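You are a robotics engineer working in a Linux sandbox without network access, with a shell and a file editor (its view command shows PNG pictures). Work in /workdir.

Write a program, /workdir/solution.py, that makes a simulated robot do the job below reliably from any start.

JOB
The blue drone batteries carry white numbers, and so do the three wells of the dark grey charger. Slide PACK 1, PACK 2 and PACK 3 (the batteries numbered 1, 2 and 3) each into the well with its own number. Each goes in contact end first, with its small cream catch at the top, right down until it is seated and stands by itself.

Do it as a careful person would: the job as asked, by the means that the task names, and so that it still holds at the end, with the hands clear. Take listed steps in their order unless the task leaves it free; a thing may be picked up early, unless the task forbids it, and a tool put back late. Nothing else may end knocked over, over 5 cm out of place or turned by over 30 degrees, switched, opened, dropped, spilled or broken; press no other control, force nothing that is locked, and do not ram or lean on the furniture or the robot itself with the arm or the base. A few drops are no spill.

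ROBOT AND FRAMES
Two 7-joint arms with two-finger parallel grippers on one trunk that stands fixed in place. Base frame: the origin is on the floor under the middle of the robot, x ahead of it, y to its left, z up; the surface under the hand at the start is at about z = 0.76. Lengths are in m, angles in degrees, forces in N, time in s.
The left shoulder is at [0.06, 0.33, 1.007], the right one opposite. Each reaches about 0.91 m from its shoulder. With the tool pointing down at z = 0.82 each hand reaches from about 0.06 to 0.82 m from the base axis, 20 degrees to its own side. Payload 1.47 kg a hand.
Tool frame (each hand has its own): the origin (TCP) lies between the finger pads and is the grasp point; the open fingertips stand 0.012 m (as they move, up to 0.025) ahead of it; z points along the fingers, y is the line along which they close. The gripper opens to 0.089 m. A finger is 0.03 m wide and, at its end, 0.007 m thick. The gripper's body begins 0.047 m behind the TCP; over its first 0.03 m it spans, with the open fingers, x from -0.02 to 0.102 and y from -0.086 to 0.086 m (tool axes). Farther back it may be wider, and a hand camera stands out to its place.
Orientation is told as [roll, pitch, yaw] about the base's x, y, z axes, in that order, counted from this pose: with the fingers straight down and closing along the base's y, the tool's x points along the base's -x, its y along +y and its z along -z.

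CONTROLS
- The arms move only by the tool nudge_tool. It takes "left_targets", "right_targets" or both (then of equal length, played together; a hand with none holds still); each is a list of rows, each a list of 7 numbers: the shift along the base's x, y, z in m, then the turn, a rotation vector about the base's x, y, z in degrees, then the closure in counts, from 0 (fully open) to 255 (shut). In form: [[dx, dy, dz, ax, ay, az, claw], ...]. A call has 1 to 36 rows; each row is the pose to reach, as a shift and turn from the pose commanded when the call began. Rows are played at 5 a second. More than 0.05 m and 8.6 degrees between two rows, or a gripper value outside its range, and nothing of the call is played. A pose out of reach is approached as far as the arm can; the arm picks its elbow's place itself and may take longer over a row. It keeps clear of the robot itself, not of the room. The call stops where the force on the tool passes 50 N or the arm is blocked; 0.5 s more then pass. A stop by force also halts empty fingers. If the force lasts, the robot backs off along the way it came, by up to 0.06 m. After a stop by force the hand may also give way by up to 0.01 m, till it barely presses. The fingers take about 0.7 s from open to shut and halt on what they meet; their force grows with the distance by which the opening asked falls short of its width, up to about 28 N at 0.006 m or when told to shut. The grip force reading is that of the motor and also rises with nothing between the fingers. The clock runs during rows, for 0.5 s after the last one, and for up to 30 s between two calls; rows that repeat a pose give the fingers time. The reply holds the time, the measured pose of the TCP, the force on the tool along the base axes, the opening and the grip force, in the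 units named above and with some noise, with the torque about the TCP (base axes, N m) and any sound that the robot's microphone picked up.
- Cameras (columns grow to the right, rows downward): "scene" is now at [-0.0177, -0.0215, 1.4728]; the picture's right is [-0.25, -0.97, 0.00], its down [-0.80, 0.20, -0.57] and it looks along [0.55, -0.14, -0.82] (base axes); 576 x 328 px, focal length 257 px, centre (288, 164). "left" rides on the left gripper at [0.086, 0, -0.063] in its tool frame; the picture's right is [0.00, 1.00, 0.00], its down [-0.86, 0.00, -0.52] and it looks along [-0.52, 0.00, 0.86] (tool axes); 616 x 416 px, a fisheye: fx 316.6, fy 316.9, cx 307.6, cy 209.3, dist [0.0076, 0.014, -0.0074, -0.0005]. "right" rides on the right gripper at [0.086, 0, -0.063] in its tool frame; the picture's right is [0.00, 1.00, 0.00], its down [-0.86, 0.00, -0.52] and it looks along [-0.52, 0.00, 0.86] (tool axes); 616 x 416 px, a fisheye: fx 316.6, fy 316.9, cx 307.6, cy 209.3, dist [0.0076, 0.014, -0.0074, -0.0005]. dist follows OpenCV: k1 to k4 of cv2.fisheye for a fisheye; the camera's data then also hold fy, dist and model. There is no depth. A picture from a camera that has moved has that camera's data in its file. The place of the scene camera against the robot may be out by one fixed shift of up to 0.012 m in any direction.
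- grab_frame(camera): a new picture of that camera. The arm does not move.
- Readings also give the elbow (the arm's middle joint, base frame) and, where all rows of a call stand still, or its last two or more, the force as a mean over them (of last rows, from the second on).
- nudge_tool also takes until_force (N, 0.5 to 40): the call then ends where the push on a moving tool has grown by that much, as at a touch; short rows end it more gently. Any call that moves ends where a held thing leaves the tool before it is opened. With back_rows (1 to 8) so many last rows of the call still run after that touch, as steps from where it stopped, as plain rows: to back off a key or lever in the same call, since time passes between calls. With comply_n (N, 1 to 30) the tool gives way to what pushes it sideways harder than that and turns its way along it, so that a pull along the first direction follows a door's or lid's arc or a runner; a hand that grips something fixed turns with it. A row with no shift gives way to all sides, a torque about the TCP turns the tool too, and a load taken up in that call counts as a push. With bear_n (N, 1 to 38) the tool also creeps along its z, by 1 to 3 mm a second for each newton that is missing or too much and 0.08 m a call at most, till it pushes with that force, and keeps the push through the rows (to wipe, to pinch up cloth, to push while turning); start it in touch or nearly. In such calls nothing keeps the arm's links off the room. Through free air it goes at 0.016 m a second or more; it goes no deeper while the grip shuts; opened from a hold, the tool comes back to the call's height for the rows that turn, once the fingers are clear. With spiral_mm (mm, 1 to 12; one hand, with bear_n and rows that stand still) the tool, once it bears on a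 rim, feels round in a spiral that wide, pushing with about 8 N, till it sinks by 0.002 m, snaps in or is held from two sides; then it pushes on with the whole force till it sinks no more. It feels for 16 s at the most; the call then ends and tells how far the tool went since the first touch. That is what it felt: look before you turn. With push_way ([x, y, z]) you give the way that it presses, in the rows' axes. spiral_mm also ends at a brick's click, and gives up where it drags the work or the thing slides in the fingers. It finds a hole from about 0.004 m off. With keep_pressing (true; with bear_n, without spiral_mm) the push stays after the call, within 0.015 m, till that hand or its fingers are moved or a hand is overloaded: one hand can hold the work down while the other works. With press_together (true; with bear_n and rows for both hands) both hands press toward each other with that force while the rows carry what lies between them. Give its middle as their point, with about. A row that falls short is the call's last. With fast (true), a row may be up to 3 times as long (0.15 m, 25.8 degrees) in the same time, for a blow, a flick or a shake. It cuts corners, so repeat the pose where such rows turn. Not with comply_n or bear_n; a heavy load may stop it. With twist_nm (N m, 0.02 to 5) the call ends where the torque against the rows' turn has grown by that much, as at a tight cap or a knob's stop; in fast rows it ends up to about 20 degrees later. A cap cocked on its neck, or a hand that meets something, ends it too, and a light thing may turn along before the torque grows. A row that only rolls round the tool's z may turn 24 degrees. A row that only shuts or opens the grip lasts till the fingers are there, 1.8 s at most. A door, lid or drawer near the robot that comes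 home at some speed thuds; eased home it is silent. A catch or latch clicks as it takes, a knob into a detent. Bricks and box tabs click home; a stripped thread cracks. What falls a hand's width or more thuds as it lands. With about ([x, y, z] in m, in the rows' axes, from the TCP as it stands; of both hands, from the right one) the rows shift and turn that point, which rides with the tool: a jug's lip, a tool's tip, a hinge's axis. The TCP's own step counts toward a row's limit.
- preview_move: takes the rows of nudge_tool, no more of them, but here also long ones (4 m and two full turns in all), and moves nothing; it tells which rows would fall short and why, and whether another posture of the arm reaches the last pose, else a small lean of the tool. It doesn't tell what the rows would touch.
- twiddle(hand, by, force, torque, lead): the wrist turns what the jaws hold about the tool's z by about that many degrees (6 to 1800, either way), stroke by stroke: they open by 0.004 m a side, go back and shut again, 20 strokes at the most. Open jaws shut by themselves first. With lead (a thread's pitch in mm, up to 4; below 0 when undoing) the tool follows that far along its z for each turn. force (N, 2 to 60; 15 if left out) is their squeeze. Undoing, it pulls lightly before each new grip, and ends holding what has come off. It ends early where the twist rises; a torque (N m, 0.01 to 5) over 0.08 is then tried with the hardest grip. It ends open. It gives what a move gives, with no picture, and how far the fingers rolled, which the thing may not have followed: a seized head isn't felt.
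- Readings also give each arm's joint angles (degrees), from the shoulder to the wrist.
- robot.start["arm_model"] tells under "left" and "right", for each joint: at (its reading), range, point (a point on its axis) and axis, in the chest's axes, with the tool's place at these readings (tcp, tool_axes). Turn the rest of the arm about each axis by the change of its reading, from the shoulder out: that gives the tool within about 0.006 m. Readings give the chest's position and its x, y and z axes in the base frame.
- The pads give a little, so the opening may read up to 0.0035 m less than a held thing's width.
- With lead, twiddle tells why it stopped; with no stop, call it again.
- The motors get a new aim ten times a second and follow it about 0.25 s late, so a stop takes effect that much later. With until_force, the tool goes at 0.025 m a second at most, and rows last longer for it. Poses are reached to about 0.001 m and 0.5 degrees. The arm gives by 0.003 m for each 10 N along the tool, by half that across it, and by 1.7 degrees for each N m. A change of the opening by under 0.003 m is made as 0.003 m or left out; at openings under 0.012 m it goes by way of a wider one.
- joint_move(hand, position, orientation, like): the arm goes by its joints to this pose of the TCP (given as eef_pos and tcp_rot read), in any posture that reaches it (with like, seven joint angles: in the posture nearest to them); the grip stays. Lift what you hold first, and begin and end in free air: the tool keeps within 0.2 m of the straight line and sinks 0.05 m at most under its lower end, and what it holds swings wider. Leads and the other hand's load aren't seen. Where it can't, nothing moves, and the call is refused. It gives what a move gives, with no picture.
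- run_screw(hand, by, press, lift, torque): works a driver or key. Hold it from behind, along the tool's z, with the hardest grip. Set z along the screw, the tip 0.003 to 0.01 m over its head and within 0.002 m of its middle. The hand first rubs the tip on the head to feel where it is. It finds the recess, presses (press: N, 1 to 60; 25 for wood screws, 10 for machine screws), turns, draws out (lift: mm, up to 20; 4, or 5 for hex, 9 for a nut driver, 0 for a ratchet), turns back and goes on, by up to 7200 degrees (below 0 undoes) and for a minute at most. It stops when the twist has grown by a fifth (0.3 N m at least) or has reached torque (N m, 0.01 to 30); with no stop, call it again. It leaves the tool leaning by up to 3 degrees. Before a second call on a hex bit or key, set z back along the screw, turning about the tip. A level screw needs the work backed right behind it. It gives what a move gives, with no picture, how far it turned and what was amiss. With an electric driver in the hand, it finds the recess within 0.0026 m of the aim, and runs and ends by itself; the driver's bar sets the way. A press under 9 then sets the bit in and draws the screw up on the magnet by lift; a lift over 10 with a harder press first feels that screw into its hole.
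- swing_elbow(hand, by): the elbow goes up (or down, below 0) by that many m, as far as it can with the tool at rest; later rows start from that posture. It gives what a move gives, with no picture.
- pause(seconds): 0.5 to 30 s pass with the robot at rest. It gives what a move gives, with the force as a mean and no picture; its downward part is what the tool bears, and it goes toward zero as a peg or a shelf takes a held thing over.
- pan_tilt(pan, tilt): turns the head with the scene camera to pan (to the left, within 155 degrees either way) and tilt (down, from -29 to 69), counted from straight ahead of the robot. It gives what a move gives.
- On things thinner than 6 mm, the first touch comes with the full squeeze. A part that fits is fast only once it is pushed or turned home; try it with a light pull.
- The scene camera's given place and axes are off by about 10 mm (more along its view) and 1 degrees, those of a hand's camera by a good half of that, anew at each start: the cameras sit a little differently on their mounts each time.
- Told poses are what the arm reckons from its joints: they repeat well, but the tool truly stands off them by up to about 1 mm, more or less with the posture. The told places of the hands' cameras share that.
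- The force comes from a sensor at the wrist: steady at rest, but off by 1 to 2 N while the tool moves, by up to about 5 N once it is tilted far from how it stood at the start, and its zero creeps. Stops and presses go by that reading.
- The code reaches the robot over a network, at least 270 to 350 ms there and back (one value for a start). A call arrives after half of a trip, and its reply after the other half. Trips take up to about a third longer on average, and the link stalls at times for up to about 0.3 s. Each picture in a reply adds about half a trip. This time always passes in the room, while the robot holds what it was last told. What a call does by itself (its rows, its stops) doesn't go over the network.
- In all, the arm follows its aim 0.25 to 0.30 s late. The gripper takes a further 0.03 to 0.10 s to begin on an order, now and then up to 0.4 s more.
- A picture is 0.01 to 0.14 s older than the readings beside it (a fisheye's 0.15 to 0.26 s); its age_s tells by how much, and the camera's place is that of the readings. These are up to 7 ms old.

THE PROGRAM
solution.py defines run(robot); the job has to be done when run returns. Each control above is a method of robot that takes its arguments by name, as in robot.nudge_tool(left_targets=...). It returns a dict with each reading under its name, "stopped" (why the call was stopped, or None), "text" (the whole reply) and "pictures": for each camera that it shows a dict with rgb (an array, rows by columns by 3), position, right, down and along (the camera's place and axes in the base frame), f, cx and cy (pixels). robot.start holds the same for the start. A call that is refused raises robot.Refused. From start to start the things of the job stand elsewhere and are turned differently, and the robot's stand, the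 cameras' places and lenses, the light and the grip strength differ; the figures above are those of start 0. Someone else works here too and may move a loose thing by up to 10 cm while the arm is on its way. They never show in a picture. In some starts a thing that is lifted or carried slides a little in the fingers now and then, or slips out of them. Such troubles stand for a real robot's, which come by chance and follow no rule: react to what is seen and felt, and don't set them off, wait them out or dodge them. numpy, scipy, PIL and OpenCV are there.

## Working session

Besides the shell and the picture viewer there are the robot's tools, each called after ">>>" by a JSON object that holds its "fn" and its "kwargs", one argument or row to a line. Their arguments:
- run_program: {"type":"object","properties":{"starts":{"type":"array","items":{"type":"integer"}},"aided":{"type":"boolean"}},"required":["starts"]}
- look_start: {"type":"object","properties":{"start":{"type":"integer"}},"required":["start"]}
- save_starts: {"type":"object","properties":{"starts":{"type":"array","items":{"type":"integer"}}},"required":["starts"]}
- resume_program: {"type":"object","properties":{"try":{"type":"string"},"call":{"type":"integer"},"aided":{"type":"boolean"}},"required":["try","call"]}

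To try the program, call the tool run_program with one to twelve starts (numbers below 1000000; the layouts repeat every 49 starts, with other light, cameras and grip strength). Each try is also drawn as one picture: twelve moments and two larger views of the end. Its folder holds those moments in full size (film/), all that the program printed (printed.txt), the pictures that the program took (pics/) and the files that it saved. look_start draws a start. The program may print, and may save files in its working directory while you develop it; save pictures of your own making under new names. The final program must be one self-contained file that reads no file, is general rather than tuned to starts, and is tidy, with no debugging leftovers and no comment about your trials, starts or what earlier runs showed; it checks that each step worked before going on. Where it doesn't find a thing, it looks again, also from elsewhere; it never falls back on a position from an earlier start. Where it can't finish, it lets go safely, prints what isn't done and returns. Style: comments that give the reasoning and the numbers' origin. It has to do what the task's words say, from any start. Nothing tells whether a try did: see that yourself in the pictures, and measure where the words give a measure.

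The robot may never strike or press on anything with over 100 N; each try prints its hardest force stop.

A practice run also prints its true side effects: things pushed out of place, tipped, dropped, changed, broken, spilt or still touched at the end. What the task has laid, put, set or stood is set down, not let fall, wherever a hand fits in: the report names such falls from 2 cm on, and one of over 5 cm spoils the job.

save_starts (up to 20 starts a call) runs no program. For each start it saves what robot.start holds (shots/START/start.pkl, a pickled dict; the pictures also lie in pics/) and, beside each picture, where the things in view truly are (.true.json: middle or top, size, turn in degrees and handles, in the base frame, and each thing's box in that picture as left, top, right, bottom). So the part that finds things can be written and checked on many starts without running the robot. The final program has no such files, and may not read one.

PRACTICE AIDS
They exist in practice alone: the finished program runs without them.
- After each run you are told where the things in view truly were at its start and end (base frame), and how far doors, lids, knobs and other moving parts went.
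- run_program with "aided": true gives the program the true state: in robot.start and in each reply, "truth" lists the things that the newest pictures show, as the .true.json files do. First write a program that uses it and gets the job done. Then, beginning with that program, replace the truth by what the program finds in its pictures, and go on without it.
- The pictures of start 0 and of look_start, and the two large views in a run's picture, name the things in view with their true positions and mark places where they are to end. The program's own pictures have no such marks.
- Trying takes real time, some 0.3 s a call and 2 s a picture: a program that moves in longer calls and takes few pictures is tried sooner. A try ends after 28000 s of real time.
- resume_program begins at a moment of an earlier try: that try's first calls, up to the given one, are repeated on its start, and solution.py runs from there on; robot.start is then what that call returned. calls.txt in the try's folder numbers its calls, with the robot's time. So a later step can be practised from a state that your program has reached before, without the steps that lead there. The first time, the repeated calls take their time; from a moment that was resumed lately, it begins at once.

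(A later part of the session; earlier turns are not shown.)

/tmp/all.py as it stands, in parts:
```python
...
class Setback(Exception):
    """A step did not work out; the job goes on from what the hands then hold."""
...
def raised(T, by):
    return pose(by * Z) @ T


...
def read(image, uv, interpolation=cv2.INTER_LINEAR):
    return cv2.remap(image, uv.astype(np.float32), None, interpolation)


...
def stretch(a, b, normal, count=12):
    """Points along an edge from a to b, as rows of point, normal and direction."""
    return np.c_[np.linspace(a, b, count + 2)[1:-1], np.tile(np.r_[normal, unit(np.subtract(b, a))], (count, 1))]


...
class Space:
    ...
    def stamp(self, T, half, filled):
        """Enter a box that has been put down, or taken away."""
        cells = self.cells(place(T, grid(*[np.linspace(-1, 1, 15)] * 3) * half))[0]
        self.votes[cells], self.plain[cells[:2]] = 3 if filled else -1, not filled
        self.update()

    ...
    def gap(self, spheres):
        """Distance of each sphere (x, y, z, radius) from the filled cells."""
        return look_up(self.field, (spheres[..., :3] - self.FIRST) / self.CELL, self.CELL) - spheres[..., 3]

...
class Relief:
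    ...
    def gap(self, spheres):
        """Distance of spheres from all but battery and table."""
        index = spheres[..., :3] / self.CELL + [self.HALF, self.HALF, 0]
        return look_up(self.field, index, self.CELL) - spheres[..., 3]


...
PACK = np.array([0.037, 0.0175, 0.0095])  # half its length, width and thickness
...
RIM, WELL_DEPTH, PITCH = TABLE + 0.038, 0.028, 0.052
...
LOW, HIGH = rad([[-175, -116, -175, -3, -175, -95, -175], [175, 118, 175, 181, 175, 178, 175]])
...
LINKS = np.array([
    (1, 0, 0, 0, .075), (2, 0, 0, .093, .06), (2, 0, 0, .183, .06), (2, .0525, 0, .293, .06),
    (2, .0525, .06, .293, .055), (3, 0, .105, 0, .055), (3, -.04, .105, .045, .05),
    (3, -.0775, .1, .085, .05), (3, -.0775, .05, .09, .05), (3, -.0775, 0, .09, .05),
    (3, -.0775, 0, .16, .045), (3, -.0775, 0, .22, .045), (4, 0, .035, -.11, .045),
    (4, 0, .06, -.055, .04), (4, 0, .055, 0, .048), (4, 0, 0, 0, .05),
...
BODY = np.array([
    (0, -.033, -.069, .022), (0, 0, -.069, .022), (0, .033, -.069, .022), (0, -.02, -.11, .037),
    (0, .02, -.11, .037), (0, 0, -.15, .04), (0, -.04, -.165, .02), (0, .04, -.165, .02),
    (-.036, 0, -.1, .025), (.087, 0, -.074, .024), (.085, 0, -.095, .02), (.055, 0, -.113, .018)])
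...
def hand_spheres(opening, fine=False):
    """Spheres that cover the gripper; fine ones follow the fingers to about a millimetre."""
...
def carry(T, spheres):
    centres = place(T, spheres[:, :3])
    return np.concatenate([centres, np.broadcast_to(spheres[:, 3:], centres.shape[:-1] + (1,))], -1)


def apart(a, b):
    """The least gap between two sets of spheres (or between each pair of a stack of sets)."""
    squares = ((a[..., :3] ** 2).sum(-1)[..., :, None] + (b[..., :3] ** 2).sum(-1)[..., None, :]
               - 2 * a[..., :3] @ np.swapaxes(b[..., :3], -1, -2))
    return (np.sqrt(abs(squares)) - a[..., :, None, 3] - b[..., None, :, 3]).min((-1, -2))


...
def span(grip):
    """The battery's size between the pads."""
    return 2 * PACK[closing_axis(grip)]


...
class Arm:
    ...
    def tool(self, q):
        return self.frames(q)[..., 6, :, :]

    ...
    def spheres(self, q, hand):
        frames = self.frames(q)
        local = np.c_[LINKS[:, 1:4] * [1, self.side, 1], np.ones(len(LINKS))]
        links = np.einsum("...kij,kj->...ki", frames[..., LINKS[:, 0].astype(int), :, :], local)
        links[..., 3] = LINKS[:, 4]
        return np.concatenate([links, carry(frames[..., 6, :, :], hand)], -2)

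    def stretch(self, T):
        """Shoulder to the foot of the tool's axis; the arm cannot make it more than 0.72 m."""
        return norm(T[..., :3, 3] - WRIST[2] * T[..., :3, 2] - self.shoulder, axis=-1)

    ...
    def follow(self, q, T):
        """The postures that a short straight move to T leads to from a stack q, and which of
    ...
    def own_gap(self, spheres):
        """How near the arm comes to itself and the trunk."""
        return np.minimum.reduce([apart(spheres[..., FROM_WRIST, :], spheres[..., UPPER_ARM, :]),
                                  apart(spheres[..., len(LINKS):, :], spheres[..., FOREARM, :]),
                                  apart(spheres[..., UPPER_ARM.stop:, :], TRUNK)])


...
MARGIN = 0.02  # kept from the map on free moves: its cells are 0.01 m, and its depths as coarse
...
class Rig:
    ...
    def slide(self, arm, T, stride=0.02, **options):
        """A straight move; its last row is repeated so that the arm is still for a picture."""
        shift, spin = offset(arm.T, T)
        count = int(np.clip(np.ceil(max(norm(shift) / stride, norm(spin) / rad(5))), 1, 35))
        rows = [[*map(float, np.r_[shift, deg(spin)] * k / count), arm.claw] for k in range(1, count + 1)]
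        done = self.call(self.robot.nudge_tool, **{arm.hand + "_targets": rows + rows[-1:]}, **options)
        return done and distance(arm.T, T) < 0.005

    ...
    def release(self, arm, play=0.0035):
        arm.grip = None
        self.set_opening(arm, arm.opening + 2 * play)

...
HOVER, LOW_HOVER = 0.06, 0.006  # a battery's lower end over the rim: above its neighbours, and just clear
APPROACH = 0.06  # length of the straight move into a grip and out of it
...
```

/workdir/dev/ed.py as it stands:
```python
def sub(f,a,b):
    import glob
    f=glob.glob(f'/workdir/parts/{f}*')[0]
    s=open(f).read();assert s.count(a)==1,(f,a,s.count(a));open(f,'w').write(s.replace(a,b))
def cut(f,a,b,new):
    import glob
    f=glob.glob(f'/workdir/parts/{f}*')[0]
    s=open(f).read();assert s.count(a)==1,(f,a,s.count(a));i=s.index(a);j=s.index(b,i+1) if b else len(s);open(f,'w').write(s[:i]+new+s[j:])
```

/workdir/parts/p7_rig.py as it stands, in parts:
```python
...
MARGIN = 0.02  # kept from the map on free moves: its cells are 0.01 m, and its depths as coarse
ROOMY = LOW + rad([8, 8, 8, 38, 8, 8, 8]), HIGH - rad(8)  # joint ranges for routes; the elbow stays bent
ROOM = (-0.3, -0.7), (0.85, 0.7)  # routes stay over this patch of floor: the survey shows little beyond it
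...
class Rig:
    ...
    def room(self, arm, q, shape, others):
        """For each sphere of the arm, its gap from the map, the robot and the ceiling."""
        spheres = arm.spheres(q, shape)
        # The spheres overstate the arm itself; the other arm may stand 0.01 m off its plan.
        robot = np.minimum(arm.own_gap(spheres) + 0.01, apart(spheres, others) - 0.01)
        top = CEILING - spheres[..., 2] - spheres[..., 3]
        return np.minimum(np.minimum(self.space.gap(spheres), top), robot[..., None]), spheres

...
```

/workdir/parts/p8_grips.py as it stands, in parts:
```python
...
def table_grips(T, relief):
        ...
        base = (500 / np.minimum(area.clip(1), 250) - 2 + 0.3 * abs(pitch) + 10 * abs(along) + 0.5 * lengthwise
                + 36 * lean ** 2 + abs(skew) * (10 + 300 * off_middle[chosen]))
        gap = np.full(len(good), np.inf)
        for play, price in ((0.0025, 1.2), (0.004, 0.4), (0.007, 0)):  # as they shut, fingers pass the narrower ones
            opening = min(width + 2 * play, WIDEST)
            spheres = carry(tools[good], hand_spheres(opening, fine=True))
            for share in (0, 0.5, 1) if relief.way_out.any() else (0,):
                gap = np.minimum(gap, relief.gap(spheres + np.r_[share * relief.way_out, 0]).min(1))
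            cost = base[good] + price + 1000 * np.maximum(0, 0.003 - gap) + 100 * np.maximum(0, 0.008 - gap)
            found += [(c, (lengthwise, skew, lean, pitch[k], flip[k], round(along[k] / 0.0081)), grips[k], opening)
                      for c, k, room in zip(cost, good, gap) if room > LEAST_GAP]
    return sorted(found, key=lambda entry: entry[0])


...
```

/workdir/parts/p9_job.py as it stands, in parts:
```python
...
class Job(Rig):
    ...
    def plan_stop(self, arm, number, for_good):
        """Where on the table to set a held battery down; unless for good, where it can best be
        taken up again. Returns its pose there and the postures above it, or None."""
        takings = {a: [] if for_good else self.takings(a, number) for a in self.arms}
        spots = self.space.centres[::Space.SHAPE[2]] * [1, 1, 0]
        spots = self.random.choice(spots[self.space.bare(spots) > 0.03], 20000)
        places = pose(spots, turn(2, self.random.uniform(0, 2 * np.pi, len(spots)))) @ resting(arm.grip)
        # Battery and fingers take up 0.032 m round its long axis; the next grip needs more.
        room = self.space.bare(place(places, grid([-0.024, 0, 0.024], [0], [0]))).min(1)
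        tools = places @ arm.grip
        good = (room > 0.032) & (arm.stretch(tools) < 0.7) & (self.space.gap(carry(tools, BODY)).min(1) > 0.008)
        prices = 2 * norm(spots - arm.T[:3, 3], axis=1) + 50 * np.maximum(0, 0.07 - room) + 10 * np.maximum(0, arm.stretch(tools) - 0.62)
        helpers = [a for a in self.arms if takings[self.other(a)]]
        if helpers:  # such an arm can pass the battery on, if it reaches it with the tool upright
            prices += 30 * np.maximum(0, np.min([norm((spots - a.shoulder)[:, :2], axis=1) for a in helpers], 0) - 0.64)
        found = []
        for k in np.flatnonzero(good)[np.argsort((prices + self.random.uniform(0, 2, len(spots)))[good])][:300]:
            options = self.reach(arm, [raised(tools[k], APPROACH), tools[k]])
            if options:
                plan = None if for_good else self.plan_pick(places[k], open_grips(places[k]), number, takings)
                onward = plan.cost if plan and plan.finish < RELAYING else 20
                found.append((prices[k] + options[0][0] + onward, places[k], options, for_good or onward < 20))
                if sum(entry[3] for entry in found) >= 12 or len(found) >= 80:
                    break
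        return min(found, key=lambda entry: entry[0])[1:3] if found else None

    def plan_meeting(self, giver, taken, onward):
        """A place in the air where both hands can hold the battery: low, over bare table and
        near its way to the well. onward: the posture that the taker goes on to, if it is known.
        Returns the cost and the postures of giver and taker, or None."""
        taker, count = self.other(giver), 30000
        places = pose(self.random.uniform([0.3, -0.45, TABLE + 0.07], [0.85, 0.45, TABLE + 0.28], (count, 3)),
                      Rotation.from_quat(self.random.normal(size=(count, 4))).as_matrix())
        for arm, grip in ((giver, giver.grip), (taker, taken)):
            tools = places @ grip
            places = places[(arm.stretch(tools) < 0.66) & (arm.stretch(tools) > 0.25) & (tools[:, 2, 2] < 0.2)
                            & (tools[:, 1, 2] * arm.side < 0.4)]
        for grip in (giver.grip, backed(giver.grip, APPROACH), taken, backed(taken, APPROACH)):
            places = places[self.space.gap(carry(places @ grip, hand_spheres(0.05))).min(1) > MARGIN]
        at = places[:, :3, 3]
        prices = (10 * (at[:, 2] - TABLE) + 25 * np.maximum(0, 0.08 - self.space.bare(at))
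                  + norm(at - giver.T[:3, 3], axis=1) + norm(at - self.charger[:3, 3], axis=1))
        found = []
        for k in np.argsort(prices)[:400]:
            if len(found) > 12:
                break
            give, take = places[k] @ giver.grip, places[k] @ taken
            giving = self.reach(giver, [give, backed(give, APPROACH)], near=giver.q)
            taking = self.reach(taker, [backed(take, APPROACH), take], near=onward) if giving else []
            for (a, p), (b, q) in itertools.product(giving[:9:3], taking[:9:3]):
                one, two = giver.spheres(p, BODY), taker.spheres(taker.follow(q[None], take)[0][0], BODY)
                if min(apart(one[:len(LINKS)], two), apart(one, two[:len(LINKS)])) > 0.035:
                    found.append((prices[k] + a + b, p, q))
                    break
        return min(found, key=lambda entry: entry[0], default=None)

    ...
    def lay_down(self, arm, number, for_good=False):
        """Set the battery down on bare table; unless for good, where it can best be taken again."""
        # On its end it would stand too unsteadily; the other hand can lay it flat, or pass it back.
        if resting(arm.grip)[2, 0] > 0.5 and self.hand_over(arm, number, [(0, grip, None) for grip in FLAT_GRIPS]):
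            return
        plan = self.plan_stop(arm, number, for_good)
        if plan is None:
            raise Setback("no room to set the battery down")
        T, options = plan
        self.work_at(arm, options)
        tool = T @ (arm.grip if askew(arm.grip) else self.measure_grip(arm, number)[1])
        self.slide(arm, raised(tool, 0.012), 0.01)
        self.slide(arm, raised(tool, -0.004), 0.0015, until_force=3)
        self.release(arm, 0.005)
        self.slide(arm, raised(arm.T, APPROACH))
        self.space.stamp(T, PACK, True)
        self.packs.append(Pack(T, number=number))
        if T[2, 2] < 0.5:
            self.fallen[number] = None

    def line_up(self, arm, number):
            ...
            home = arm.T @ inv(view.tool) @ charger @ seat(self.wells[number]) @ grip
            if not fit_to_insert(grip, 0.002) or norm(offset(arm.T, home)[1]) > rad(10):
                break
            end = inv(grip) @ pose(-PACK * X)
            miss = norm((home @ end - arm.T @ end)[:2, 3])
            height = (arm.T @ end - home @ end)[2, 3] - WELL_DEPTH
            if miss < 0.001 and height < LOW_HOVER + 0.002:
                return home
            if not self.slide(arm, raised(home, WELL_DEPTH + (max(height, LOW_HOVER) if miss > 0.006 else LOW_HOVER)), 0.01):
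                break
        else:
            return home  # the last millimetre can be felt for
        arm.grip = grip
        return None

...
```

View /workdir/v/a.png

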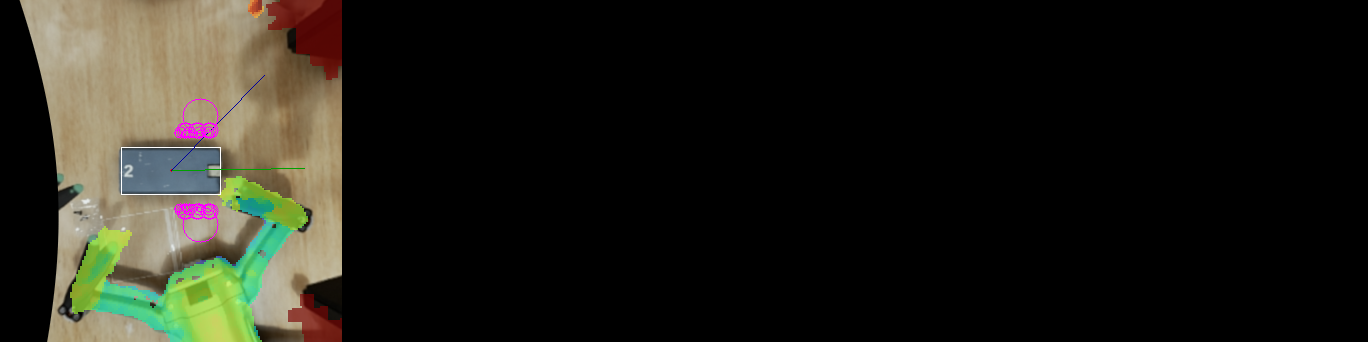

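```bash
cd /workdir; python - <<'E'
exec(open('/workdir/dev/ed.py').read())
sub('p8','100 * np.maximum(0, 0.008 - gap)','200 * np.maximum(0, 0.009 - gap)')
sub('p7','''        # The spheres overstate the arm itself; the other arm may stand 0.01 m off its plan.
        robot = np.minimum(arm.own_gap(spheres) + 0.01, apart(spheres, others) - 0.01)
''','''        # The spheres overstate the arm itself; the other arm may stand 0.01 m off its plan.
        robot = np.minimum.reduce([arm.own_gap(spheres) + 0.01, apart(spheres, others) - 0.01,
                                   apart(spheres[..., :len(LINKS), :], others[:len(LINKS)]) - ARMS_APART])
''')
sub('p7','''ROOMY = LOW''','''ARMS_APART = 0.05  # the robot's own guard keeps the links' spheres of the two arms about so far apart
ROOMY = LOW''')
sub('p9','''                one, two = giver.spheres(p, BODY), taker.spheres(taker.follow(q[None], take)[0][0], BODY)
                if min(apart(one[:len(LINKS)], two), apart(one, two[:len(LINKS)])) > 0.035:
''','''                links, hand = np.split(giver.spheres(p, BODY), [len(LINKS)])
                others, other_hand = np.split(taker.spheres(taker.follow(q[None], take)[0][0], BODY), [len(LINKS)])
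                if min(apart(links, other_hand), apart(hand, others), apart(links, others) - ARMS_APART + 0.015) > 0.035:
''')
sub('p9','''        good = (room > 0.032) & (arm.stretch(tools) < 0.7) & (self.space.gap(carry(tools, BODY)).min(1) > 0.008)
        prices = 2 * norm(spots - arm.T[:3, 3], axis=1) + 50 * np.maximum(0, 0.07 - room) + 10 * np.maximum(0, arm.stretch(tools) - 0.62)
''','''        # All behind the fingertips has to pass what stands around, or juts out, on the whole way down.
        shape = hand_spheres(span(arm.grip) + 0.01)
        way = np.min([self.space.gap(carry(raised(tools, by), shape[shape[:, 2] < -0.02])).min(1)
                      for by in np.linspace(0.015, APPROACH, 4)], 0)
        good = (room > 0.032) & (arm.stretch(tools) < 0.7) & (way > 0.01) & (self.space.gap(carry(tools, BODY)).min(1) > 0.008)
        prices = (2 * norm(spots - arm.T[:3, 3], axis=1) + 50 * np.maximum(0, 0.07 - room)
                  + 200 * np.maximum(0, MARGIN - way) + 10 * np.maximum(0, arm.stretch(tools) - 0.62))
''')
sub('p9','''        self.slide(arm, raised(tool, 0.012), 0.01)
        self.slide(arm, raised(tool, -0.004), 0.0015, until_force=3)
        self.release(arm, 0.005)
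        self.slide(arm, raised(arm.T, APPROACH))
        self.space.stamp(T, PACK, True)
''','''        self.space.stamp(T, PACK, True)  # the place is taken, or else is not to be tried again
        if not self.slide(arm, raised(tool, 0.012), 0.005, until_force=5) and arm.T[2, 3] > tool[2, 3] + 0.016:
            self.slide(arm, raised(tool, APPROACH))
            raise Setback("something is in the way where the battery was to be set down")
        self.slide(arm, raised(tool, -0.004), 0.0015, until_force=3)
        self.release(arm, 0.005)
        self.slide(arm, raised(arm.T, APPROACH))
''')
sub('p9','''            if not self.slide(arm, raised(home, WELL_DEPTH + (max(height, LOW_HOVER) if miss > 0.006 else LOW_HOVER)), 0.01):
''','''            hover = max(height, LOW_HOVER) if miss > 0.006 else LOW_HOVER
            if not self.slide(arm, raised(home, WELL_DEPTH + hover), 0.005, until_force=6):
''')
E
cat parts/p2* parts/p3*
```

```text
# ---------------------------------------------------------------- pictures

# The hand camera in the tool frame, as the data sheet gives it; the true mount is measured.
MOUNT = pose([0.086, 0, -0.063], axes(np.array([-0.5195, 0, 0.8545]), Y))


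def fingertip(opening):
    """How far the fingertips stand ahead of the TCP. They swing on links of 0.055 m, which
    gives the data sheet's 0.012 m when open and 0.025 m at the most."""
    return np.sqrt(0.055 ** 2 - (opening / 2 - 0.009) ** 2) - 0.0299


class View:
    """A hand camera's picture; T is the best estimate of the camera's pose."""

    def __init__(self, picture, hand, opening, error):
        self.hand, self.opening = hand, opening
        self.rgb = np.ascontiguousarray(picture["rgb"])
        self.grey = cv2.cvtColor(self.rgb, cv2.COLOR_RGB2GRAY).astype(np.float32)
        self.focal = np.array([picture["f"], picture["fy"]])
        self.centre = np.array([picture["cx"], picture["cy"]])
        self.dist = picture["dist"]
        self.told = pose(picture["position"], axes(np.array(picture["along"]), picture["right"]))
        self.redness = self.rgb[..., 0].astype(np.float32) - self.rgb[..., 2]
        self.free = np.ones(self.grey.shape, np.uint8)  # the pixels that show the room
        self.correct(error)

    def correct(self, error):
        self.error = error
        self.T = self.told @ step(error)

    def mask_fingers(self, mount):
        """Keep only the pixels that the lens rim and the hand's own fingers leave free."""
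        self.tool = self.T @ inv(mount)
        self.free = cv2.circle(np.zeros(self.grey.shape, np.uint8),
                               tuple(int(c) for c in self.centre), 335, 1, -1)
        half, tip = self.opening / 2, fingertip(self.opening)
        plate = grid([-0.016, 0.016], [half - 0.0005, half + 0.008], [tip + 0.001, tip - 0.045])
        thick = grid([-0.015, 0.015], [half, half + 0.0135], [tip - 0.016, tip - 0.045])
        links = np.r_[grid([-0.012, 0.016], [half + 0.002, half + 0.02], [tip - 0.039]),
                      grid([-0.012, 0.016], [half + 0.003, half + 0.04], [tip - 0.06, tip - 0.08])]
        for part, side in itertools.product((plate, thick, links), (1, -1)):
            self.mask(place(self.tool, part * [1, side, 1]))

    def mask(self, corners):
        cv2.fillConvexPoly(self.free, cv2.convexHull(self.project(corners).astype(np.int32)), 0)

    def without(self, bodies):
        """The same view with some convex bodies, each given by its corners, masked out."""
        view = copy.copy(self)
        view.free = self.free.copy()
        for corners in bodies:
            view.mask(corners)
        return view

    def bend(self, angle):
        return angle * np.polyval([*self.dist[::-1], 1], angle * angle)

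    def pixels(self, C):
        """Pixels of points in the camera's frame (OpenCV's fisheye model)."""
        r = np.hypot(C[..., 0], C[..., 1]) + 1e-12
        angle = np.minimum(np.arctan2(r, C[..., 2]), 1.4)
        return C[..., :2] * (self.bend(angle) / r)[..., None] * self.focal + self.centre

    def project(self, points):
        return self.pixels((points - self.T[:3, 3]) @ self.T[:3, :3])

    def bearing(self, points):
        return unit((points - self.T[:3, 3]) @ self.T[:3, :3])

    def sample(self, image, points):
        """The image's values at a 2-D array of points, and which of them are in sight."""
        uv = self.project(points)
        return read(image, uv), read(self.free, uv, cv2.INTER_NEAREST) > 0


def read(image, uv, interpolation=cv2.INTER_LINEAR):
    return cv2.remap(image, uv.astype(np.float32), None, interpolation)


def plane(T, xs, ys):
    """A raster of points (rows along y, columns along x) in the x-y plane of pose T."""
    return place(T, grid(xs, ys, [0.0])).reshape(len(xs), len(ys), 3).swapaxes(0, 1)


def stretch(a, b, normal, count=12):
    """Points along an edge from a to b, as rows of point, normal and direction."""
    return np.c_[np.linspace(a, b, count + 2)[1:-1], np.tile(np.r_[normal, unit(np.subtract(b, a))], (count, 1))]


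def rectangle(x0, x1, y0, y1, z, sign):
    """A rectangle's edges. Normals point to the darker side: sign is 1 if that is outside."""
    return np.r_[stretch((x0, y0, z), (x1, y0, z), -sign * Y), stretch((x0, y1, z), (x1, y1, z), sign * Y),
                 stretch((x0, y0, z), (x0, y1, z), -sign * X), stretch((x1, y0, z), (x1, y1, z), sign * X)]


def project_edges(view, T, edges):
    """The pixels of a body's edge points, and the edges' normals in the picture."""
    uv = view.project(place(T, edges[:, :3]))
    across, tangent = (unit(view.project(place(T, edges[:, :3] + 1e-4 * way)) - uv)
                       for way in (edges[:, 3:6], edges[:, 6:]))
    return uv, unit(across - tangent * (across * tangent).sum(1, keepdims=True))


def edge_contrast(view, drawings, poses, width):
    """For each of some like poses, the share of a body's edge points across which the picture
    darkens as it should. drawings: (log image, edges); a step of 0.25 in the log counts as clear."""
    total = count = 0
    for image, edges in (drawing for drawing in drawings if len(drawing[1])):
        image = cv2.GaussianBlur(image, (0, 0), 0.5 * width)
        across = width * project_edges(view, poses[len(poses) // 2], edges)[1]
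        uv = view.project(place(poses, edges[:, :3]))
        free = read(view.free, uv, cv2.INTER_NEAREST)
        total += (np.tanh((read(image, uv - across) - read(image, uv + across)) / 0.25) * free).sum(1)
        count += np.maximum(free.sum(1), len(edges) / 2)
    return total / count


def fit_edges(sights, start, spread, reach):
    """Move a body from pose start until its edges lie on those in the pictures.

    sights: (view, image, edges), the edges being points and normals in the body's own frame,
    with the image brighter behind the normal. spread: the expected error of
    start (3 shifts, 3 turns, in the body's frame). reach: how far to search, in pixels.
    Blur lets bright areas grow a little; a seventh unknown takes that up.
    Returns the pose and the share of the edge points that found their edge."""
    x, prior = np.zeros(7), np.diag(1 / np.r_[spread, 0.3].clip(1e-7) ** 2)
    for width in np.geomspace(reach, 1.5, 7):
        T = start @ step(x[:6])
        along = np.arange(-np.ceil(2 * width) - 1, np.ceil(2 * width) + 1.1, 0.5)
        rows, misses, strengths = [], [], []
        for view, image, model in (sight for sight in sights if len(sight[2])):
            uv, across = project_edges(view, T, model)
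            ray = uv[:, None] + across[:, None] * along[:, None]
            profile = read(image, ray, cv2.INTER_CUBIC)
            fall = -ndimage.gaussian_filter1d(profile, 1.2, axis=1, order=1)
            best = (fall * np.exp(-0.5 * (along / width) ** 2))[:, 1:-1].argmax(1) + 1
            a, b, c = (fall[np.arange(len(uv)), best + k] for k in (-1, 0, 1))
            peak = along[best] + np.clip(0.25 * (c - a) / np.maximum(2 * b - a - c, 1e-6), -0.5, 0.5)
            seen = (read(view.free, ray, cv2.INTER_NEAREST)[:, abs(along) < 2.1] > 0).all(1)
            moved = view.project(place(start @ step(x[:6] + 1e-5 * np.eye(6)), model[:, :3]))
            rows.append(np.c_[(((moved - uv) * across).sum(-1) / 1e-5).T, np.ones(len(uv))][seen])
            misses.append(peak[seen] - x[6])
            strengths.append(b[seen])
        J, miss, strength = np.concatenate(rows), np.concatenate(misses), np.concatenate(strengths)
        if len(miss) < 12:
            return start, 0.0
        clear = np.clip(strength / max(np.median(strength), 1e-3), 0, 1) ** 2
        change = np.zeros(7)
        for _ in range(4):
            # Neighbouring points share their errors, so each counts as good to 0.7 px only.
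            weight = clear / (1 + ((miss - J @ change) / (0.4 * width)) ** 2) ** 2 / 0.7 ** 2
            change = np.linalg.solve(J.T @ (weight[:, None] * J) + prior, J.T @ (weight * miss) - prior @ x)
        x += change
    return start @ step(x[:6]), np.mean((abs(miss - J @ change) < 0.8) & (clear > 0.1))


# ---------------------------------------------------------------- calibration

def track(views, pairs):
    """Follow corners from each view into its partners, on rasters of the table's plane, where
    they look alike from anywhere. Returns view, point and bearing of each observation."""
    found, count = [], 0
    for i, partners in pairs.items():
        # 330 raster cells to one camera height keep about the picture's own resolution.
        cell, origin = (views[i].T[2, 3] - TABLE) / 330, pose([*views[i].T[:2, 3], TABLE])
        raster = plane(origin, *[(np.arange(560) - 280) * cell] * 2)

        def flattened(view):
            image, seen = view.sample(view.grey, raster)
            image = np.log(image + 12)
            image = cv2.GaussianBlur(image, (0, 0), 0.7) - cv2.GaussianBlur(image, (0, 0), 5)
            image /= np.sqrt(cv2.GaussianBlur(image * image, (0, 0), 7) + 0.02 ** 2)
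            return (np.clip(128 + 50 * image, 0, 255).astype(np.uint8),
                    cv2.erode(seen.astype(np.uint8), np.ones((15, 15), np.uint8)))

        def note(k, at, good):
            points = place(origin, np.c_[(at[good] - 280) * cell, np.zeros(good.sum())])
            found.append((np.full(good.sum(), k), count + np.flatnonzero(good), views[k].bearing(points)))

        first, mask = flattened(views[i])
        corners = cv2.goodFeaturesToTrack(first, 300, 0.03, 12, mask=mask, blockSize=7)
        if corners is None:
            continue
        corners, used = corners[:, 0], np.zeros(len(corners), bool)
        for j in partners:
            second, mask = flattened(views[j])
            there, ok, cost = cv2.calcOpticalFlowPyrLK(first, second, corners, None, winSize=(15, 15), maxLevel=2)
            back = cv2.calcOpticalFlowPyrLK(second, first, there, None, winSize=(15, 15), maxLevel=2)[0]
            good = (ok[:, 0] > 0) & (cost[:, 0] < 16) & (norm(back - corners, axis=1) < 0.3)
            good &= read(mask, there[None], cv2.INTER_NEAREST)[0] > 0
            note(j, there, good)
            used |= good
        note(i, corners, used)
        count += len(corners)
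    view, point, bearing = (np.concatenate(column) for column in zip(*found))
    return view, np.unique(point, return_inverse=True)[1], bearing


def adjust(views, tracks, shared):
    """Bundle adjustment of the cameras' pose errors. Those of one hand have a common part of
    the size shared (m, rad); each view adds its own of 0.7 mm and 0.1 degrees, the arm's."""
    view, point, bearing = tracks
    same = np.array([[a.hand == b.hand for b in views] for a in views], float)
    prior = inv(np.kron(same, np.diag(np.repeat(shared, 3) ** 2))
                + np.kron(np.eye(len(views)), np.diag(np.repeat([0.0007, rad(0.1)], 3) ** 2)))
    expected = np.concatenate([v.error for v in views])
    sideways = unit(np.cross(bearing, Y))
    across = np.stack([sideways, np.cross(bearing, sideways)], 1) * views[0].focal[0] / 0.3  # good to 0.3 px

    def total(index, count, terms):
        result = np.zeros((count,) + terms.shape[1:])
        np.add.at(result, index, terms)
        return result

    T = np.array([v.T for v in views])[view]
    ray = np.einsum("nij,nj->ni", T[:, :3, :3], bearing)
    points = np.zeros((point.max() + 1, 3))
    points[point] = T[:, :3, 3] + ray * ((TABLE - T[:, 2, 3]) / ray[:, 2])[:, None]
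    for round_, tolerance in enumerate([20, 20, 10, 5, 3, 2, 1.5, 1.5, 1.5]):
        T = np.array([v.T for v in views])[view]
        local = np.einsum("nji,nj->ni", T[:, :3, :3], points[point] - T[:, :3, 3])
        length = norm(local, axis=1, keepdims=True)
        miss = np.einsum("nij,nj->ni", across, local / length)
        weight = 1 / np.sqrt(1 + (norm(miss, axis=1, keepdims=True) / tolerance) ** 2)
        J = (across - miss[:, :, None] * (local / length)[:, None]) * (weight / length)[:, None]
        miss *= weight
        by_view = np.concatenate([-J, np.cross(J, local[:, None])], 2).swapaxes(1, 2)
        by_point = T[:, :3, :3] @ J.swapaxes(1, 2)
        freedom = inv(total(point, len(points), by_point @ by_point.swapaxes(1, 2)) + np.eye(3) / 0.1 ** 2)
        pull = total(point, len(points), np.einsum("nij,nj->ni", by_point, miss))
        if round_ >= 2:  # the points settle first; then they are eliminated (Schur complement)
            link = np.zeros((len(points), len(views), 6, 3))
            link[point, view] = by_view @ by_point.swapaxes(1, 2)
            link = link.reshape(len(points), -1, 3)
            errors = np.concatenate([v.error for v in views])
            stiffness = block_diag(*total(view, len(views), by_view @ by_view.swapaxes(1, 2))) + prior
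            stiffness -= np.tensordot(link @ freedom, link, ([0, 2], [0, 2]))
            slope = total(view, len(views), np.einsum("nij,nj->ni", by_view, miss)).ravel()
            slope += prior @ (errors - expected) - np.einsum("nij,nj->i", link @ freedom, pull)
            change = -np.linalg.solve(stiffness, slope)
            pull += np.einsum("nij,i->nj", link, change)
            for v, error in zip(views, (errors + change).reshape(-1, 6)):
                v.correct(error)
        points -= np.einsum("nij,nj->ni", freedom, pull)


def finger_edges(opening):
    """The outline that the hand camera sees of both fingers, in the tool frame. A finger is
    0.03 m wide and 0.007 m thick, and its pad stands 0.001 m beyond the plate behind it."""
    pad, plate, tip = opening / 2 + 0.00015, opening / 2 + 0.007, fingertip(opening) - 0.0005
    one = np.r_[stretch((0.0152, plate - 0.004, tip), (0.0152, plate, tip), -Z),
                stretch((0.011, pad, tip + 0.001), (-0.012, pad, tip + 0.001), -Z),
                stretch((-0.0152, pad, tip - 0.004), (-0.0152, pad, tip - 0.03), Y),
                stretch((0.0152, plate, tip), (0.0152, plate, tip - 0.014), -Y)]
    return np.r_[one, one * np.tile([1, -1, 1], 3)]


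def find_mount(views):
    """The camera's pose in the tool frame. Its turn is what the bundle adjustment found; its
    shift comes from the fingers, the only thing that stays sharp in the mean of all views."""
    view = copy.copy(views[0])
    view.free = np.ones_like(view.free)
    mount = MOUNT @ step(np.r_[0, 0, 0, np.mean([v.error[3:] for v in views], 0)])
    image = np.mean([v.grey for v in views], 0)
    edges, tool = finger_edges(view.opening), view.T @ inv(mount)
    # The mount is out by up to 0.01 m, more than an edge search spans: try shifts first.
    shifts = grid(*[np.arange(-0.012, 0.0121, 0.001)] * 3)
    tools = tool @ pose(shifts)
    smooth = cv2.GaussianBlur(np.log(image + 20), (0, 0), 2)
    outer, inner = (read(smooth, view.project(place(tools, edges[::2, :3] + k * edges[::2, 3:6])))
                    for k in (-0.001, 0.001))
    tool = tools[(outer - inner).mean(1).argmax()]
    tool, _ = fit_edges([(view, image, edges)], tool, [0.003] * 3 + [0] * 3, 3)
    return inv(tool) @ view.T


def calibrate(views):
    """Correct the survey's views (taken in pairs). Returns each hand's mount and error."""
    near = {i: [j for j, b in enumerate(views) if j != i and distance(a.T, b.T) < 0.45]
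            for i, a in enumerate(views) if i % 2 == 0}
    for view in views:
        view.mask_fingers(MOUNT)
        view.free = cv2.erode(view.free, np.ones((31, 31), np.uint8))  # the mount is not yet known
    tracks = track(views, near)
    groups = {hand: [v for v in views if v.hand == hand] for hand in {v.hand for v in views}}
    adjust(views, tracks, (0.005, rad(0.6)))  # the data sheet's size of the mount's error
    for group in groups.values():
        error = np.r_[(inv(MOUNT) @ find_mount(group))[:3, 3], np.mean([v.error[3:] for v in group], 0)]
        for view in group:
            view.correct(error)
    adjust(views, tracks, (0.0007, rad(0.3)))
    result = {}
    for hand, group in groups.items():
        result[hand] = find_mount(group), np.mean([v.error for v in group], 0)
        for view in group:
            view.mask_fingers(result[hand][0])
    return result
```

```bash
cd /workdir; cat parts/p5*
```

```text
# ---------------------------------------------------------------- drawings to compare with

FINE = 0.0005  # cell of the drawings of faces and digits
# Middle lines of the digits, in hundredths of their height. The 4 is there to be told apart.
STROKES = {
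    1: [[(-27, 22), (0, 41), (3, 41), (3, -41)], [(-27, -42), (29, -42)]],
    2: [[(-23, 22), (-17, 37), (0, 43), (17, 38), (22, 20), (12, 2), (-15, -20), (-26, -42), (28, -42)]],
    3: [[(-24, 26), (-15, 39), (0, 43), (17, 38), (22, 22), (14, 6), (-5, 1), (16, -4), (25, -20),
         (18, -38), (0, -44), (-18, -39), (-26, -25)]],
    4: [[(16, -43), (16, 42), (10, 42), (-30, -22), (33, -22)]],
}


def paint(half, cell, ground, boxes):
    """A raster about the origin, filled with boxes (x0, x1, y0, y1, value)."""
    x, y = np.meshgrid(*(cell * np.arange(-round(h / cell), round(h / cell) + 1) for h in half))
    image = np.full(x.shape, ground, np.float32)
    for x0, x1, y0, y1, value in boxes:
        image[(x >= x0) & (x <= x1) & (y >= y0) & (y <= y1)] = value
    return image


def digit_drawing(number, height):
    canvas = np.zeros((121, 101), np.uint8)
    cv2.polylines(canvas, [np.array(s, np.int32) + (50, 60) for s in STROKES[number]], False, 255, 17)
    scale = height / 100 / FINE
    return cv2.resize(canvas.astype(np.float32), None, fx=scale, fy=scale, interpolation=cv2.INTER_AREA)


def digit_edges(number, T, height):
    """Both edges of the strokes of a white digit printed at T, a point every millimetre."""
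    edges = []
    for line in STROKES[number]:
        points = place(T, np.c_[line, np.zeros(len(line))] * height / 100)
        for (a, b), side in itertools.product(zip(points, points[1:]), (1, -1)):
            normal = side * unit(np.cross(b - a, Z))
            edges.append(stretch(*(np.array([a, b]) + 0.085 * height * normal), normal, int(norm(b - a) / 0.001)))
    return np.concatenate(edges)


def likeness(views, T, drawing):
    """Correlation of a drawing, laid in the x-y plane of T, with the views that face it. It
    may shift by 0.0015 m; nearer views count more. Zero if no view shows it."""
    raster = plane(T, *((np.arange(n + 6) - (n + 5) / 2) * FINE for n in drawing.shape[::-1]))
    total = weights = 0.0
    for view in views:
        to_eye = view.T[:3, 3] - T[:3, 3]
        facing = abs(unit(to_eye) @ T[:3, 2])
        patch, seen = view.sample(view.grey, raster)
        if facing > 0.3 and seen.mean() > 0.95:
            pixel = norm(to_eye) / view.focal[0] / np.sqrt(facing)
            blurred = cv2.GaussianBlur(drawing, (0, 0), 0.7 * pixel / FINE)
            total += cv2.matchTemplate(patch, blurred, cv2.TM_CCOEFF_NORMED).max() / pixel ** 4
            weights += 1 / pixel ** 4
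    return total / weights if weights else 0.0


def read_digit(views, T, height):
    """How like each digit the print at T is."""
    return {number: likeness(views, T, digit_drawing(number, height)) for number in STROKES}


def mosaic(views, shade, height, cell):
    """The table seen from above, true for things of one height: shade(view) from the view that
    looks most steeply at each place. Returns it and the pose of its first cell."""
    origin = pose([*Space.FIRST[:2], height])
    raster = plane(origin, *(np.arange(0, n * Space.CELL, cell) for n in Space.SHAPE[:2]))
    image, nearest = np.full(raster.shape[:2], np.nan, np.float32), np.full(raster.shape[:2], 1.5)
    for view in views:
        values, seen = view.sample(shade(view), raster)
        slant = norm(raster[..., :2] - view.T[:2, 3], axis=2) / (view.T[2, 3] - height)
        better = seen & (slant < nearest)
        image[better], nearest[better] = values[better], slant[better]
    return np.nan_to_num(image, nan=np.nanmedian(image)), origin


def best_places(image, origin, cell, drawing, headings, method, count):
    """The poses where a square drawing fits a mosaic best, more than 0.03 m apart."""
    half = len(drawing) // 2
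    turned = (ndimage.rotate(drawing, -deg(a), reshape=False, order=1, mode="nearest") for a in headings)
    padded = np.pad(image, half, mode="edge")
    scores = np.array([cv2.matchTemplate(padded, d, method) for d in turned])
    best, found = scores.max(0), []
    for _ in range(count):
        row, column = np.unravel_index(best.argmax(), best.shape)
        found.append(origin @ pose([column * cell, row * cell, 0], turn(2, headings[scores[:, row, column].argmax()])))
        cv2.circle(best, (int(column), int(row)), round(0.03 / cell), float(best.min()), -1)
    return found


# ---------------------------------------------------------------- batteries

# A battery's frame: x towards the catch end, z out of the face with the number and the catch;
# the face opposite carries a label. All sizes of battery and charger are measured on the parts.
PACK = np.array([0.037, 0.0175, 0.0095])  # half its length, width and thickness
# Its corners: an eight-sided section, which narrows by 0.0026 m a side towards the catch end.
HULL = np.concatenate([grid([x], [inset - y, y - inset], [inset - z, z - inset])
                       for x, inset in ((-0.037, 0), (0.0334, 0), (0.037, 0.0026))
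                       for y, z in ((0.0175, 0.0058 + 0.6 * inset), (0.0138 + 0.6 * inset, 0.0095))])
DIGIT_AT, DIGIT_HEIGHT = pose([-0.0306, 0, PACK[2]]), 0.0086
LABEL, BARCODE = (-0.0286, 0.0282, -0.013, 0.013), (0.0087, 0.0253, -0.0012, 0.01)
CATCH, RECESS = (0.0284, 0.0361, -0.0038, 0.0038), (0.0262, 0.035, -0.005, 0.005)
END_PLATE, CONTACTS = (-0.0067, 0.0045, -0.0135, 0.0135), (-0.0066, -0.0009, -0.009, 0.009)  # z, then y
LABEL_FACE = paint((0.034, 0.015), FINE, 0.45, [(*LABEL, 0.15), (-0.028, 0.024, -0.011, -0.007, 0.4), (*BARCODE, 0.85)])
CATCH_AT = pose([0.0305, 0, PACK[2]])
CATCH_FACE = paint((0.0062, 0.009), FINE, 0, np.array([(*RECESS, -120), (*CATCH, 200)]) - [0.0305, 0.0305, 0, 0, 0])


def corners(T):
    return place(T, grid(*[(-1, 1)] * 3) * (PACK + 0.001))


def pack_marks(T, view, number):
    """The edges of those prints and plates of a battery that face the view."""
    eye = (inv(T) @ view.T)[:3, 3]
    marks = [np.zeros((0, 9))]
    if unit(eye - PACK * Z)[2] > 0.2:
        marks.append(digit_edges(number, DIGIT_AT, DIGIT_HEIGHT))
        if eye[0] > 0:  # the catch slopes away from the contact end; its recess has three sides
            marks += [rectangle(*CATCH, PACK[2] - 0.0004, 1), rectangle(*RECESS, PACK[2], -1)[:36]]
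    if unit(eye + PACK * Z)[2] < -0.2:
        marks += [rectangle(*LABEL, -PACK[2], -1), rectangle(*BARCODE, -PACK[2], 1)]
    for end, plate in ((1, END_PLATE), (-1, CONTACTS)):
        if end * unit(eye - end * PACK * X)[0] > 0.2:
            marks.append(rectangle(*plate, end * PACK[0], end)[:, [2, 1, 0, 5, 4, 3, 8, 7, 6]])
    return np.concatenate(marks)


def pack_outline(T, view):
    """The edges of a battery's silhouette as the view sees it, a point every 0.0025 m."""
    eye, edges = (inv(T) @ view.T)[:3, 3], []
    rays = HULL - eye
    seen = rays @ axes(-eye, np.eye(3)[abs(eye).argmin()])
    ring = cv2.convexHull((seen[:, :2] / seen[:, 2:]).astype(np.float32), returnPoints=False)[:, 0]
    for a, b in zip(ring, np.roll(ring, -1)):
        normal = np.cross(unit(rays[a]), rays[b])  # as long as the edge looks
        edges.append(stretch(HULL[a], HULL[b], unit(normal) * np.sign(normal @ eye), int(norm(normal) / 0.0025)))
    return np.concatenate(edges)


def pack_sights(T, view, number):
    return [(view, view.grey, pack_marks(T, view, number)), (view, -view.redness, pack_outline(T, view))]


def pack_contrast(view, poses, number, width=1.5, every=1):
    """How well a battery shows at each of some like poses: about 0.8 where it really is."""
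    logs, sights = (np.log(view.grey + 10), 2 * blueness(view)), pack_sights(poses[len(poses) // 2], view, number)
    return edge_contrast(view, [(log, edges[::every]) for log, (_, _, edges) in zip(logs, sights)], poses, width)


def fit_lying(views, T, reach):
    """Refine the place and heading of a battery on the table from its blue outline."""
    up = abs(T[2, :3]) > 0.9
    sights = [(v, -v.redness, pack_outline(T, v)) for v in views]
    return fit_edges(sights, T, np.r_[np.where(up, 0, 0.01), np.where(up, 0.2, 0)], reach)


def blueness(view):
    """Log of blue over red, counted from the picture's median so that a colour cast drops out.
    Batteries lie 0.4 to 0.7 above the table; bluer things must not outdo them."""
    ratio = np.log((view.rgb[..., 2] + np.float32(20)) / (view.rgb[..., 0] + np.float32(20)))
    ratio -= np.median(ratio[view.free > 0])
    return np.minimum(ratio, 0.8)


def nearest_views(views, T, count):
    showing = [v for v in views if v.sample(v.grey, place(T, grid([-0.035, 0.035], [-0.015, 0.015], [0]))[None])[1].all()]
    return sorted(showing, key=lambda v: distance(v.T, T))[:count]


class Pack:
    """A battery lying on the table at T, and how well the views bear that out."""

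    def __init__(self, T, views=(), number=None):
        self.T, self.number = T, number
        self.eyes = []  # from where it has been looked at in vain
        front, back = ([v for v in views if side * (inv(T) @ v.T)[2, 3] > PACK[2]] for side in (1, -1))
        self.digits = read_digit(front, T @ DIGIT_AT, DIGIT_HEIGHT)
        # Digit or catch may be hidden under something, so the better of the two counts double.
        marks = sorted([max(self.digits.values()), likeness(front, T @ CATCH_AT, CATCH_FACE)])
        self.score = max((marks[0] + 2 * marks[1]) / 3, likeness(back, T @ pose(-PACK * Z), LABEL_FACE))

    def lead(self, number):
        """By how much the number is likelier than any other."""
        return self.digits[number] - max(v for k, v in self.digits.items() if k != number)


def find_packs(views, rolls=(0,)):
    """All batteries in the views. rolls: how they may lie, in quarter turns from number up."""
    cell = 0.002
    image, origin = mosaic(views, lambda v: blueness(v).clip(0, 0.45), TABLE + 1.7 * PACK[2], cell)
    inside = paint((0.05, 0.05), cell, 0, [(-0.034, 0.034, -0.015, 0.015, 1)])
    around = paint((0.05, 0.05), cell, 0, [(-0.046, 0.046, -0.027, 0.027, 1), (-0.039, 0.039, -0.02, 0.02, 0)])
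    drawing = inside / inside.sum() - 0.7 * around / around.sum()
    found = []
    for spot in best_places(image, origin, cell, drawing, rad(np.arange(0, 180, 7.5)), cv2.TM_CCORR, 6 + len(views)):
        close = nearest_views(views, spot, 3)
        for roll in rolls if close else ():
            T = pose([*spot[:2, 3], TABLE + PACK[2 - roll % 2]], spot[:3, :3] @ turn(0, roll * np.pi / 2))
            T, share = fit_lying(close, T, 0.006 * close[0].focal[0] / distance(close[0].T, T))
            body = place(T, grid(*[np.linspace(-0.8, 0.8, 5)] * 3) * PACK)[None]
            blue = np.mean([v.sample(blueness(v), body)[0] > 0.25 for v in close])
            if share > 0.45 and blue > (0.6 if roll == 0 else 0.25):  # the label covers much of the blue
                ways = [Pack(way, close) for way in (T, pose(T[:3, 3], turn(2, np.pi) @ T[:3, :3]))]
                found += [pack for pack in ways if pack.score > 0.5 and pack.score + share > 1.22]
    found.sort(key=lambda pack: -pack.score)
    return [p for k, p in enumerate(found) if all(distance(p.T, o.T) > 0.03 for o in found[:k])]


def fit_held(view, expected, grip, number, sideways=(0,)):
    """The pose of a battery in a grip (None if it is not seen there), and whether it has slid.

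    Between the pads it can only slide and swing in their plane; sideways allows for a view
    from the other arm. A view tells little about depth, so the pose at which it was gripped
    stands, but for a small correction, unless another one fits clearly better."""
    closing, pads = closing_axis(grip), pose((grip @ pose(0.012 * Z))[:3, 3])
    loose, slides = np.arange(3) != closing, np.arange(-0.012, 0.0121, 0.0015)

    def refine(T, shift, swing):
        spread = np.r_[np.where(loose, shift, 0.002), rad(np.where(loose, 0.7, swing))]
        T = fit_edges(pack_sights(T, view, number), T, spread, 4)[0]
        return pack_contrast(view, T[None], number)[0], T

    score, best = unmoved = refine(expected, 0.001, 0.7)
    moves = grid(slides, slides, rad(np.arange(-15, 16, 2.5)), sideways)
    change = np.zeros((len(moves), 6))
    change[:, [*np.flatnonzero(loose), 3 + closing, closing]] = moves
    for swing in rad([0, 28, -28, 56, -56]):
        poses = expected @ pads @ pose(R=turn(closing, swing)) @ step(change) @ inv(pads)
        coarse = pack_contrast(view, poses, number, 2.5, 3)
        tops = ndimage.maximum_filter(coarse.reshape(len(slides), len(slides), -1, len(sideways)), 3)
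        peaks = np.flatnonzero(coarse == tops.ravel())
        for k in peaks[np.argsort(-coarse[peaks])[:4]]:
            found, T = refine(poses[k], 0.003, 3)
            found -= 0.1 + 0.1 * abs(swing)
            if found > score:
                score, best = found, T
        if score > 0.55:
            break
    return best if score > 0.3 else None, best is not unmoved[1]


# ---------------------------------------------------------------- charger

# The charger's frame: the mouth of its middle well; x along the wells, the display at -y.
RIM, WELL_DEPTH, PITCH = TABLE + 0.038, 0.028, 0.052
WELLS = [(x - 0.0188, x + 0.0188, -0.0107, 0.0107) for x in (-PITCH, 0, PITCH)]
DISPLAY, DISPLAY_DROP = (-0.076, -0.004, -0.063, -0.041), 0.016
WELL_DIGIT_AT, WELL_DIGIT_HEIGHT = pose(-0.017 * Y), 0.0065
# Middles and half sizes, from any well, of its block, the deck with the buttons and two neighbours.
CHARGER_BOXES = np.array([((0, 0, -0.016), (0.14, 0.025, 0.02)), ((0, -0.05, -0.024), (0.14, 0.035, 0.016)),
                          ((-PITCH, 0, 0.009), PACK[[1, 2, 0]]), ((PITCH, 0, 0.009), PACK[[1, 2, 0]])])
CHARGER_EDGES = np.concatenate([rectangle(*well, 0, -1) for well in WELLS] + [rectangle(*DISPLAY, -DISPLAY_DROP, -1)])


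def seat(x):
    """A battery's pose when seated in the well at x, in the charger's frame. Its number faces
    the display: only so do its contacts, which sit off centre, meet the pins."""
    return pose([x, 0, PACK[0] - WELL_DEPTH], axes(-Y, Z))


def fit_charger(views, T, filled, doubt, wells=None):
    """Refine the pose of the charger, which may stand `doubt` off T and holds batteries at the
    places `filled`. Its height and tilt may give as much as the camera's pose may be out."""
    digits = [digit_edges(number, pose(x * X) @ WELL_DIGIT_AT, WELL_DIGIT_HEIGHT) for number, x in (wells or {}).items()]
    edges = np.concatenate([CHARGER_EDGES] + digits)
    sights = [(v.without([corners(T @ seat(x)) for x in filled]), v.grey, edges) for v in views]
    spread = [1.5 * doubt, 1.5 * doubt, 0.001, rad(0.2), rad(0.2), 15 * doubt]
    return fit_edges(sights, T, spread, doubt * views[0].focal[0] / distance(views[0].T, T))


def level(T):
    return pose([*T[:2, 3], RIM], axes(Z, T[:3, 0]))


def stands_in(views, T, number):
    """Whether the part above the rim shows a battery at T, to within 0.004 m."""
    sights = []
    for view in views:
        for _, image, edges in pack_sights(T, view, number):
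            sights.append((view, image, edges[edges[:, 0] > WELL_DEPTH - PACK[0] + 0.002]))
    found, share = fit_edges(sights, T, [0.002] * 3 + [rad(1.5)] * 3, 6)
    return share > 0.45 and abs(found[2, 3] - T[2, 3]) < 0.004


def find_charger(views, filled, earlier):
    """The charger's pose, or None. earlier: where it stood when last seen, if it has been."""
    cell = 0.003
    image, origin = mosaic(views, lambda v: np.log(v.grey + 10), RIM, cell)
    # Log brightness of table, case, display and empty wells, drawn about the middle of the case.
    empty = [(*well, -1) for well in WELLS if not any(well[0] < x < well[1] for x in filled)]
    boxes = np.array([(-0.084, 0.084, -0.083, 0.023, 0), (*DISPLAY, -0.3)] + empty)
    drawing, found = paint((0.102, 0.102), cell, 0.9, boxes + [0, 0, 0.03, 0.03, 0]), []
    middles = best_places(image, origin, cell, drawing, rad(np.arange(0, 360, 5)), cv2.TM_CCOEFF_NORMED, 8)
    for spot in [middle @ pose(0.03 * Y) for middle in middles] + ([] if earlier is None else [earlier]):
        close = nearest_views(views, spot, 3)
        if close:
            found.append(fit_charger(close, spot, filled, 0.006))
    T, share = max(found, key=lambda fit: fit[1], default=(None, 0))
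    return T if share > 0.6 else None


def read_wells(views, T):
    """Where along the charger the well of each number is, or None if that cannot be read."""
    places = (-PITCH, 0, PITCH)
    digits = [read_digit(views, T @ pose(x * X) @ WELL_DIGIT_AT, WELL_DIGIT_HEIGHT) for x in places]
    ranked = sorted(((sum(d[n] for d, n in zip(digits, order)), order)
                     for order in itertools.permutations((1, 2, 3))), reverse=True)
    (best, order), (second, _) = ranked[:2]
    return dict(zip(order, places)) if best > 1.8 and best - second > 0.1 else None
```

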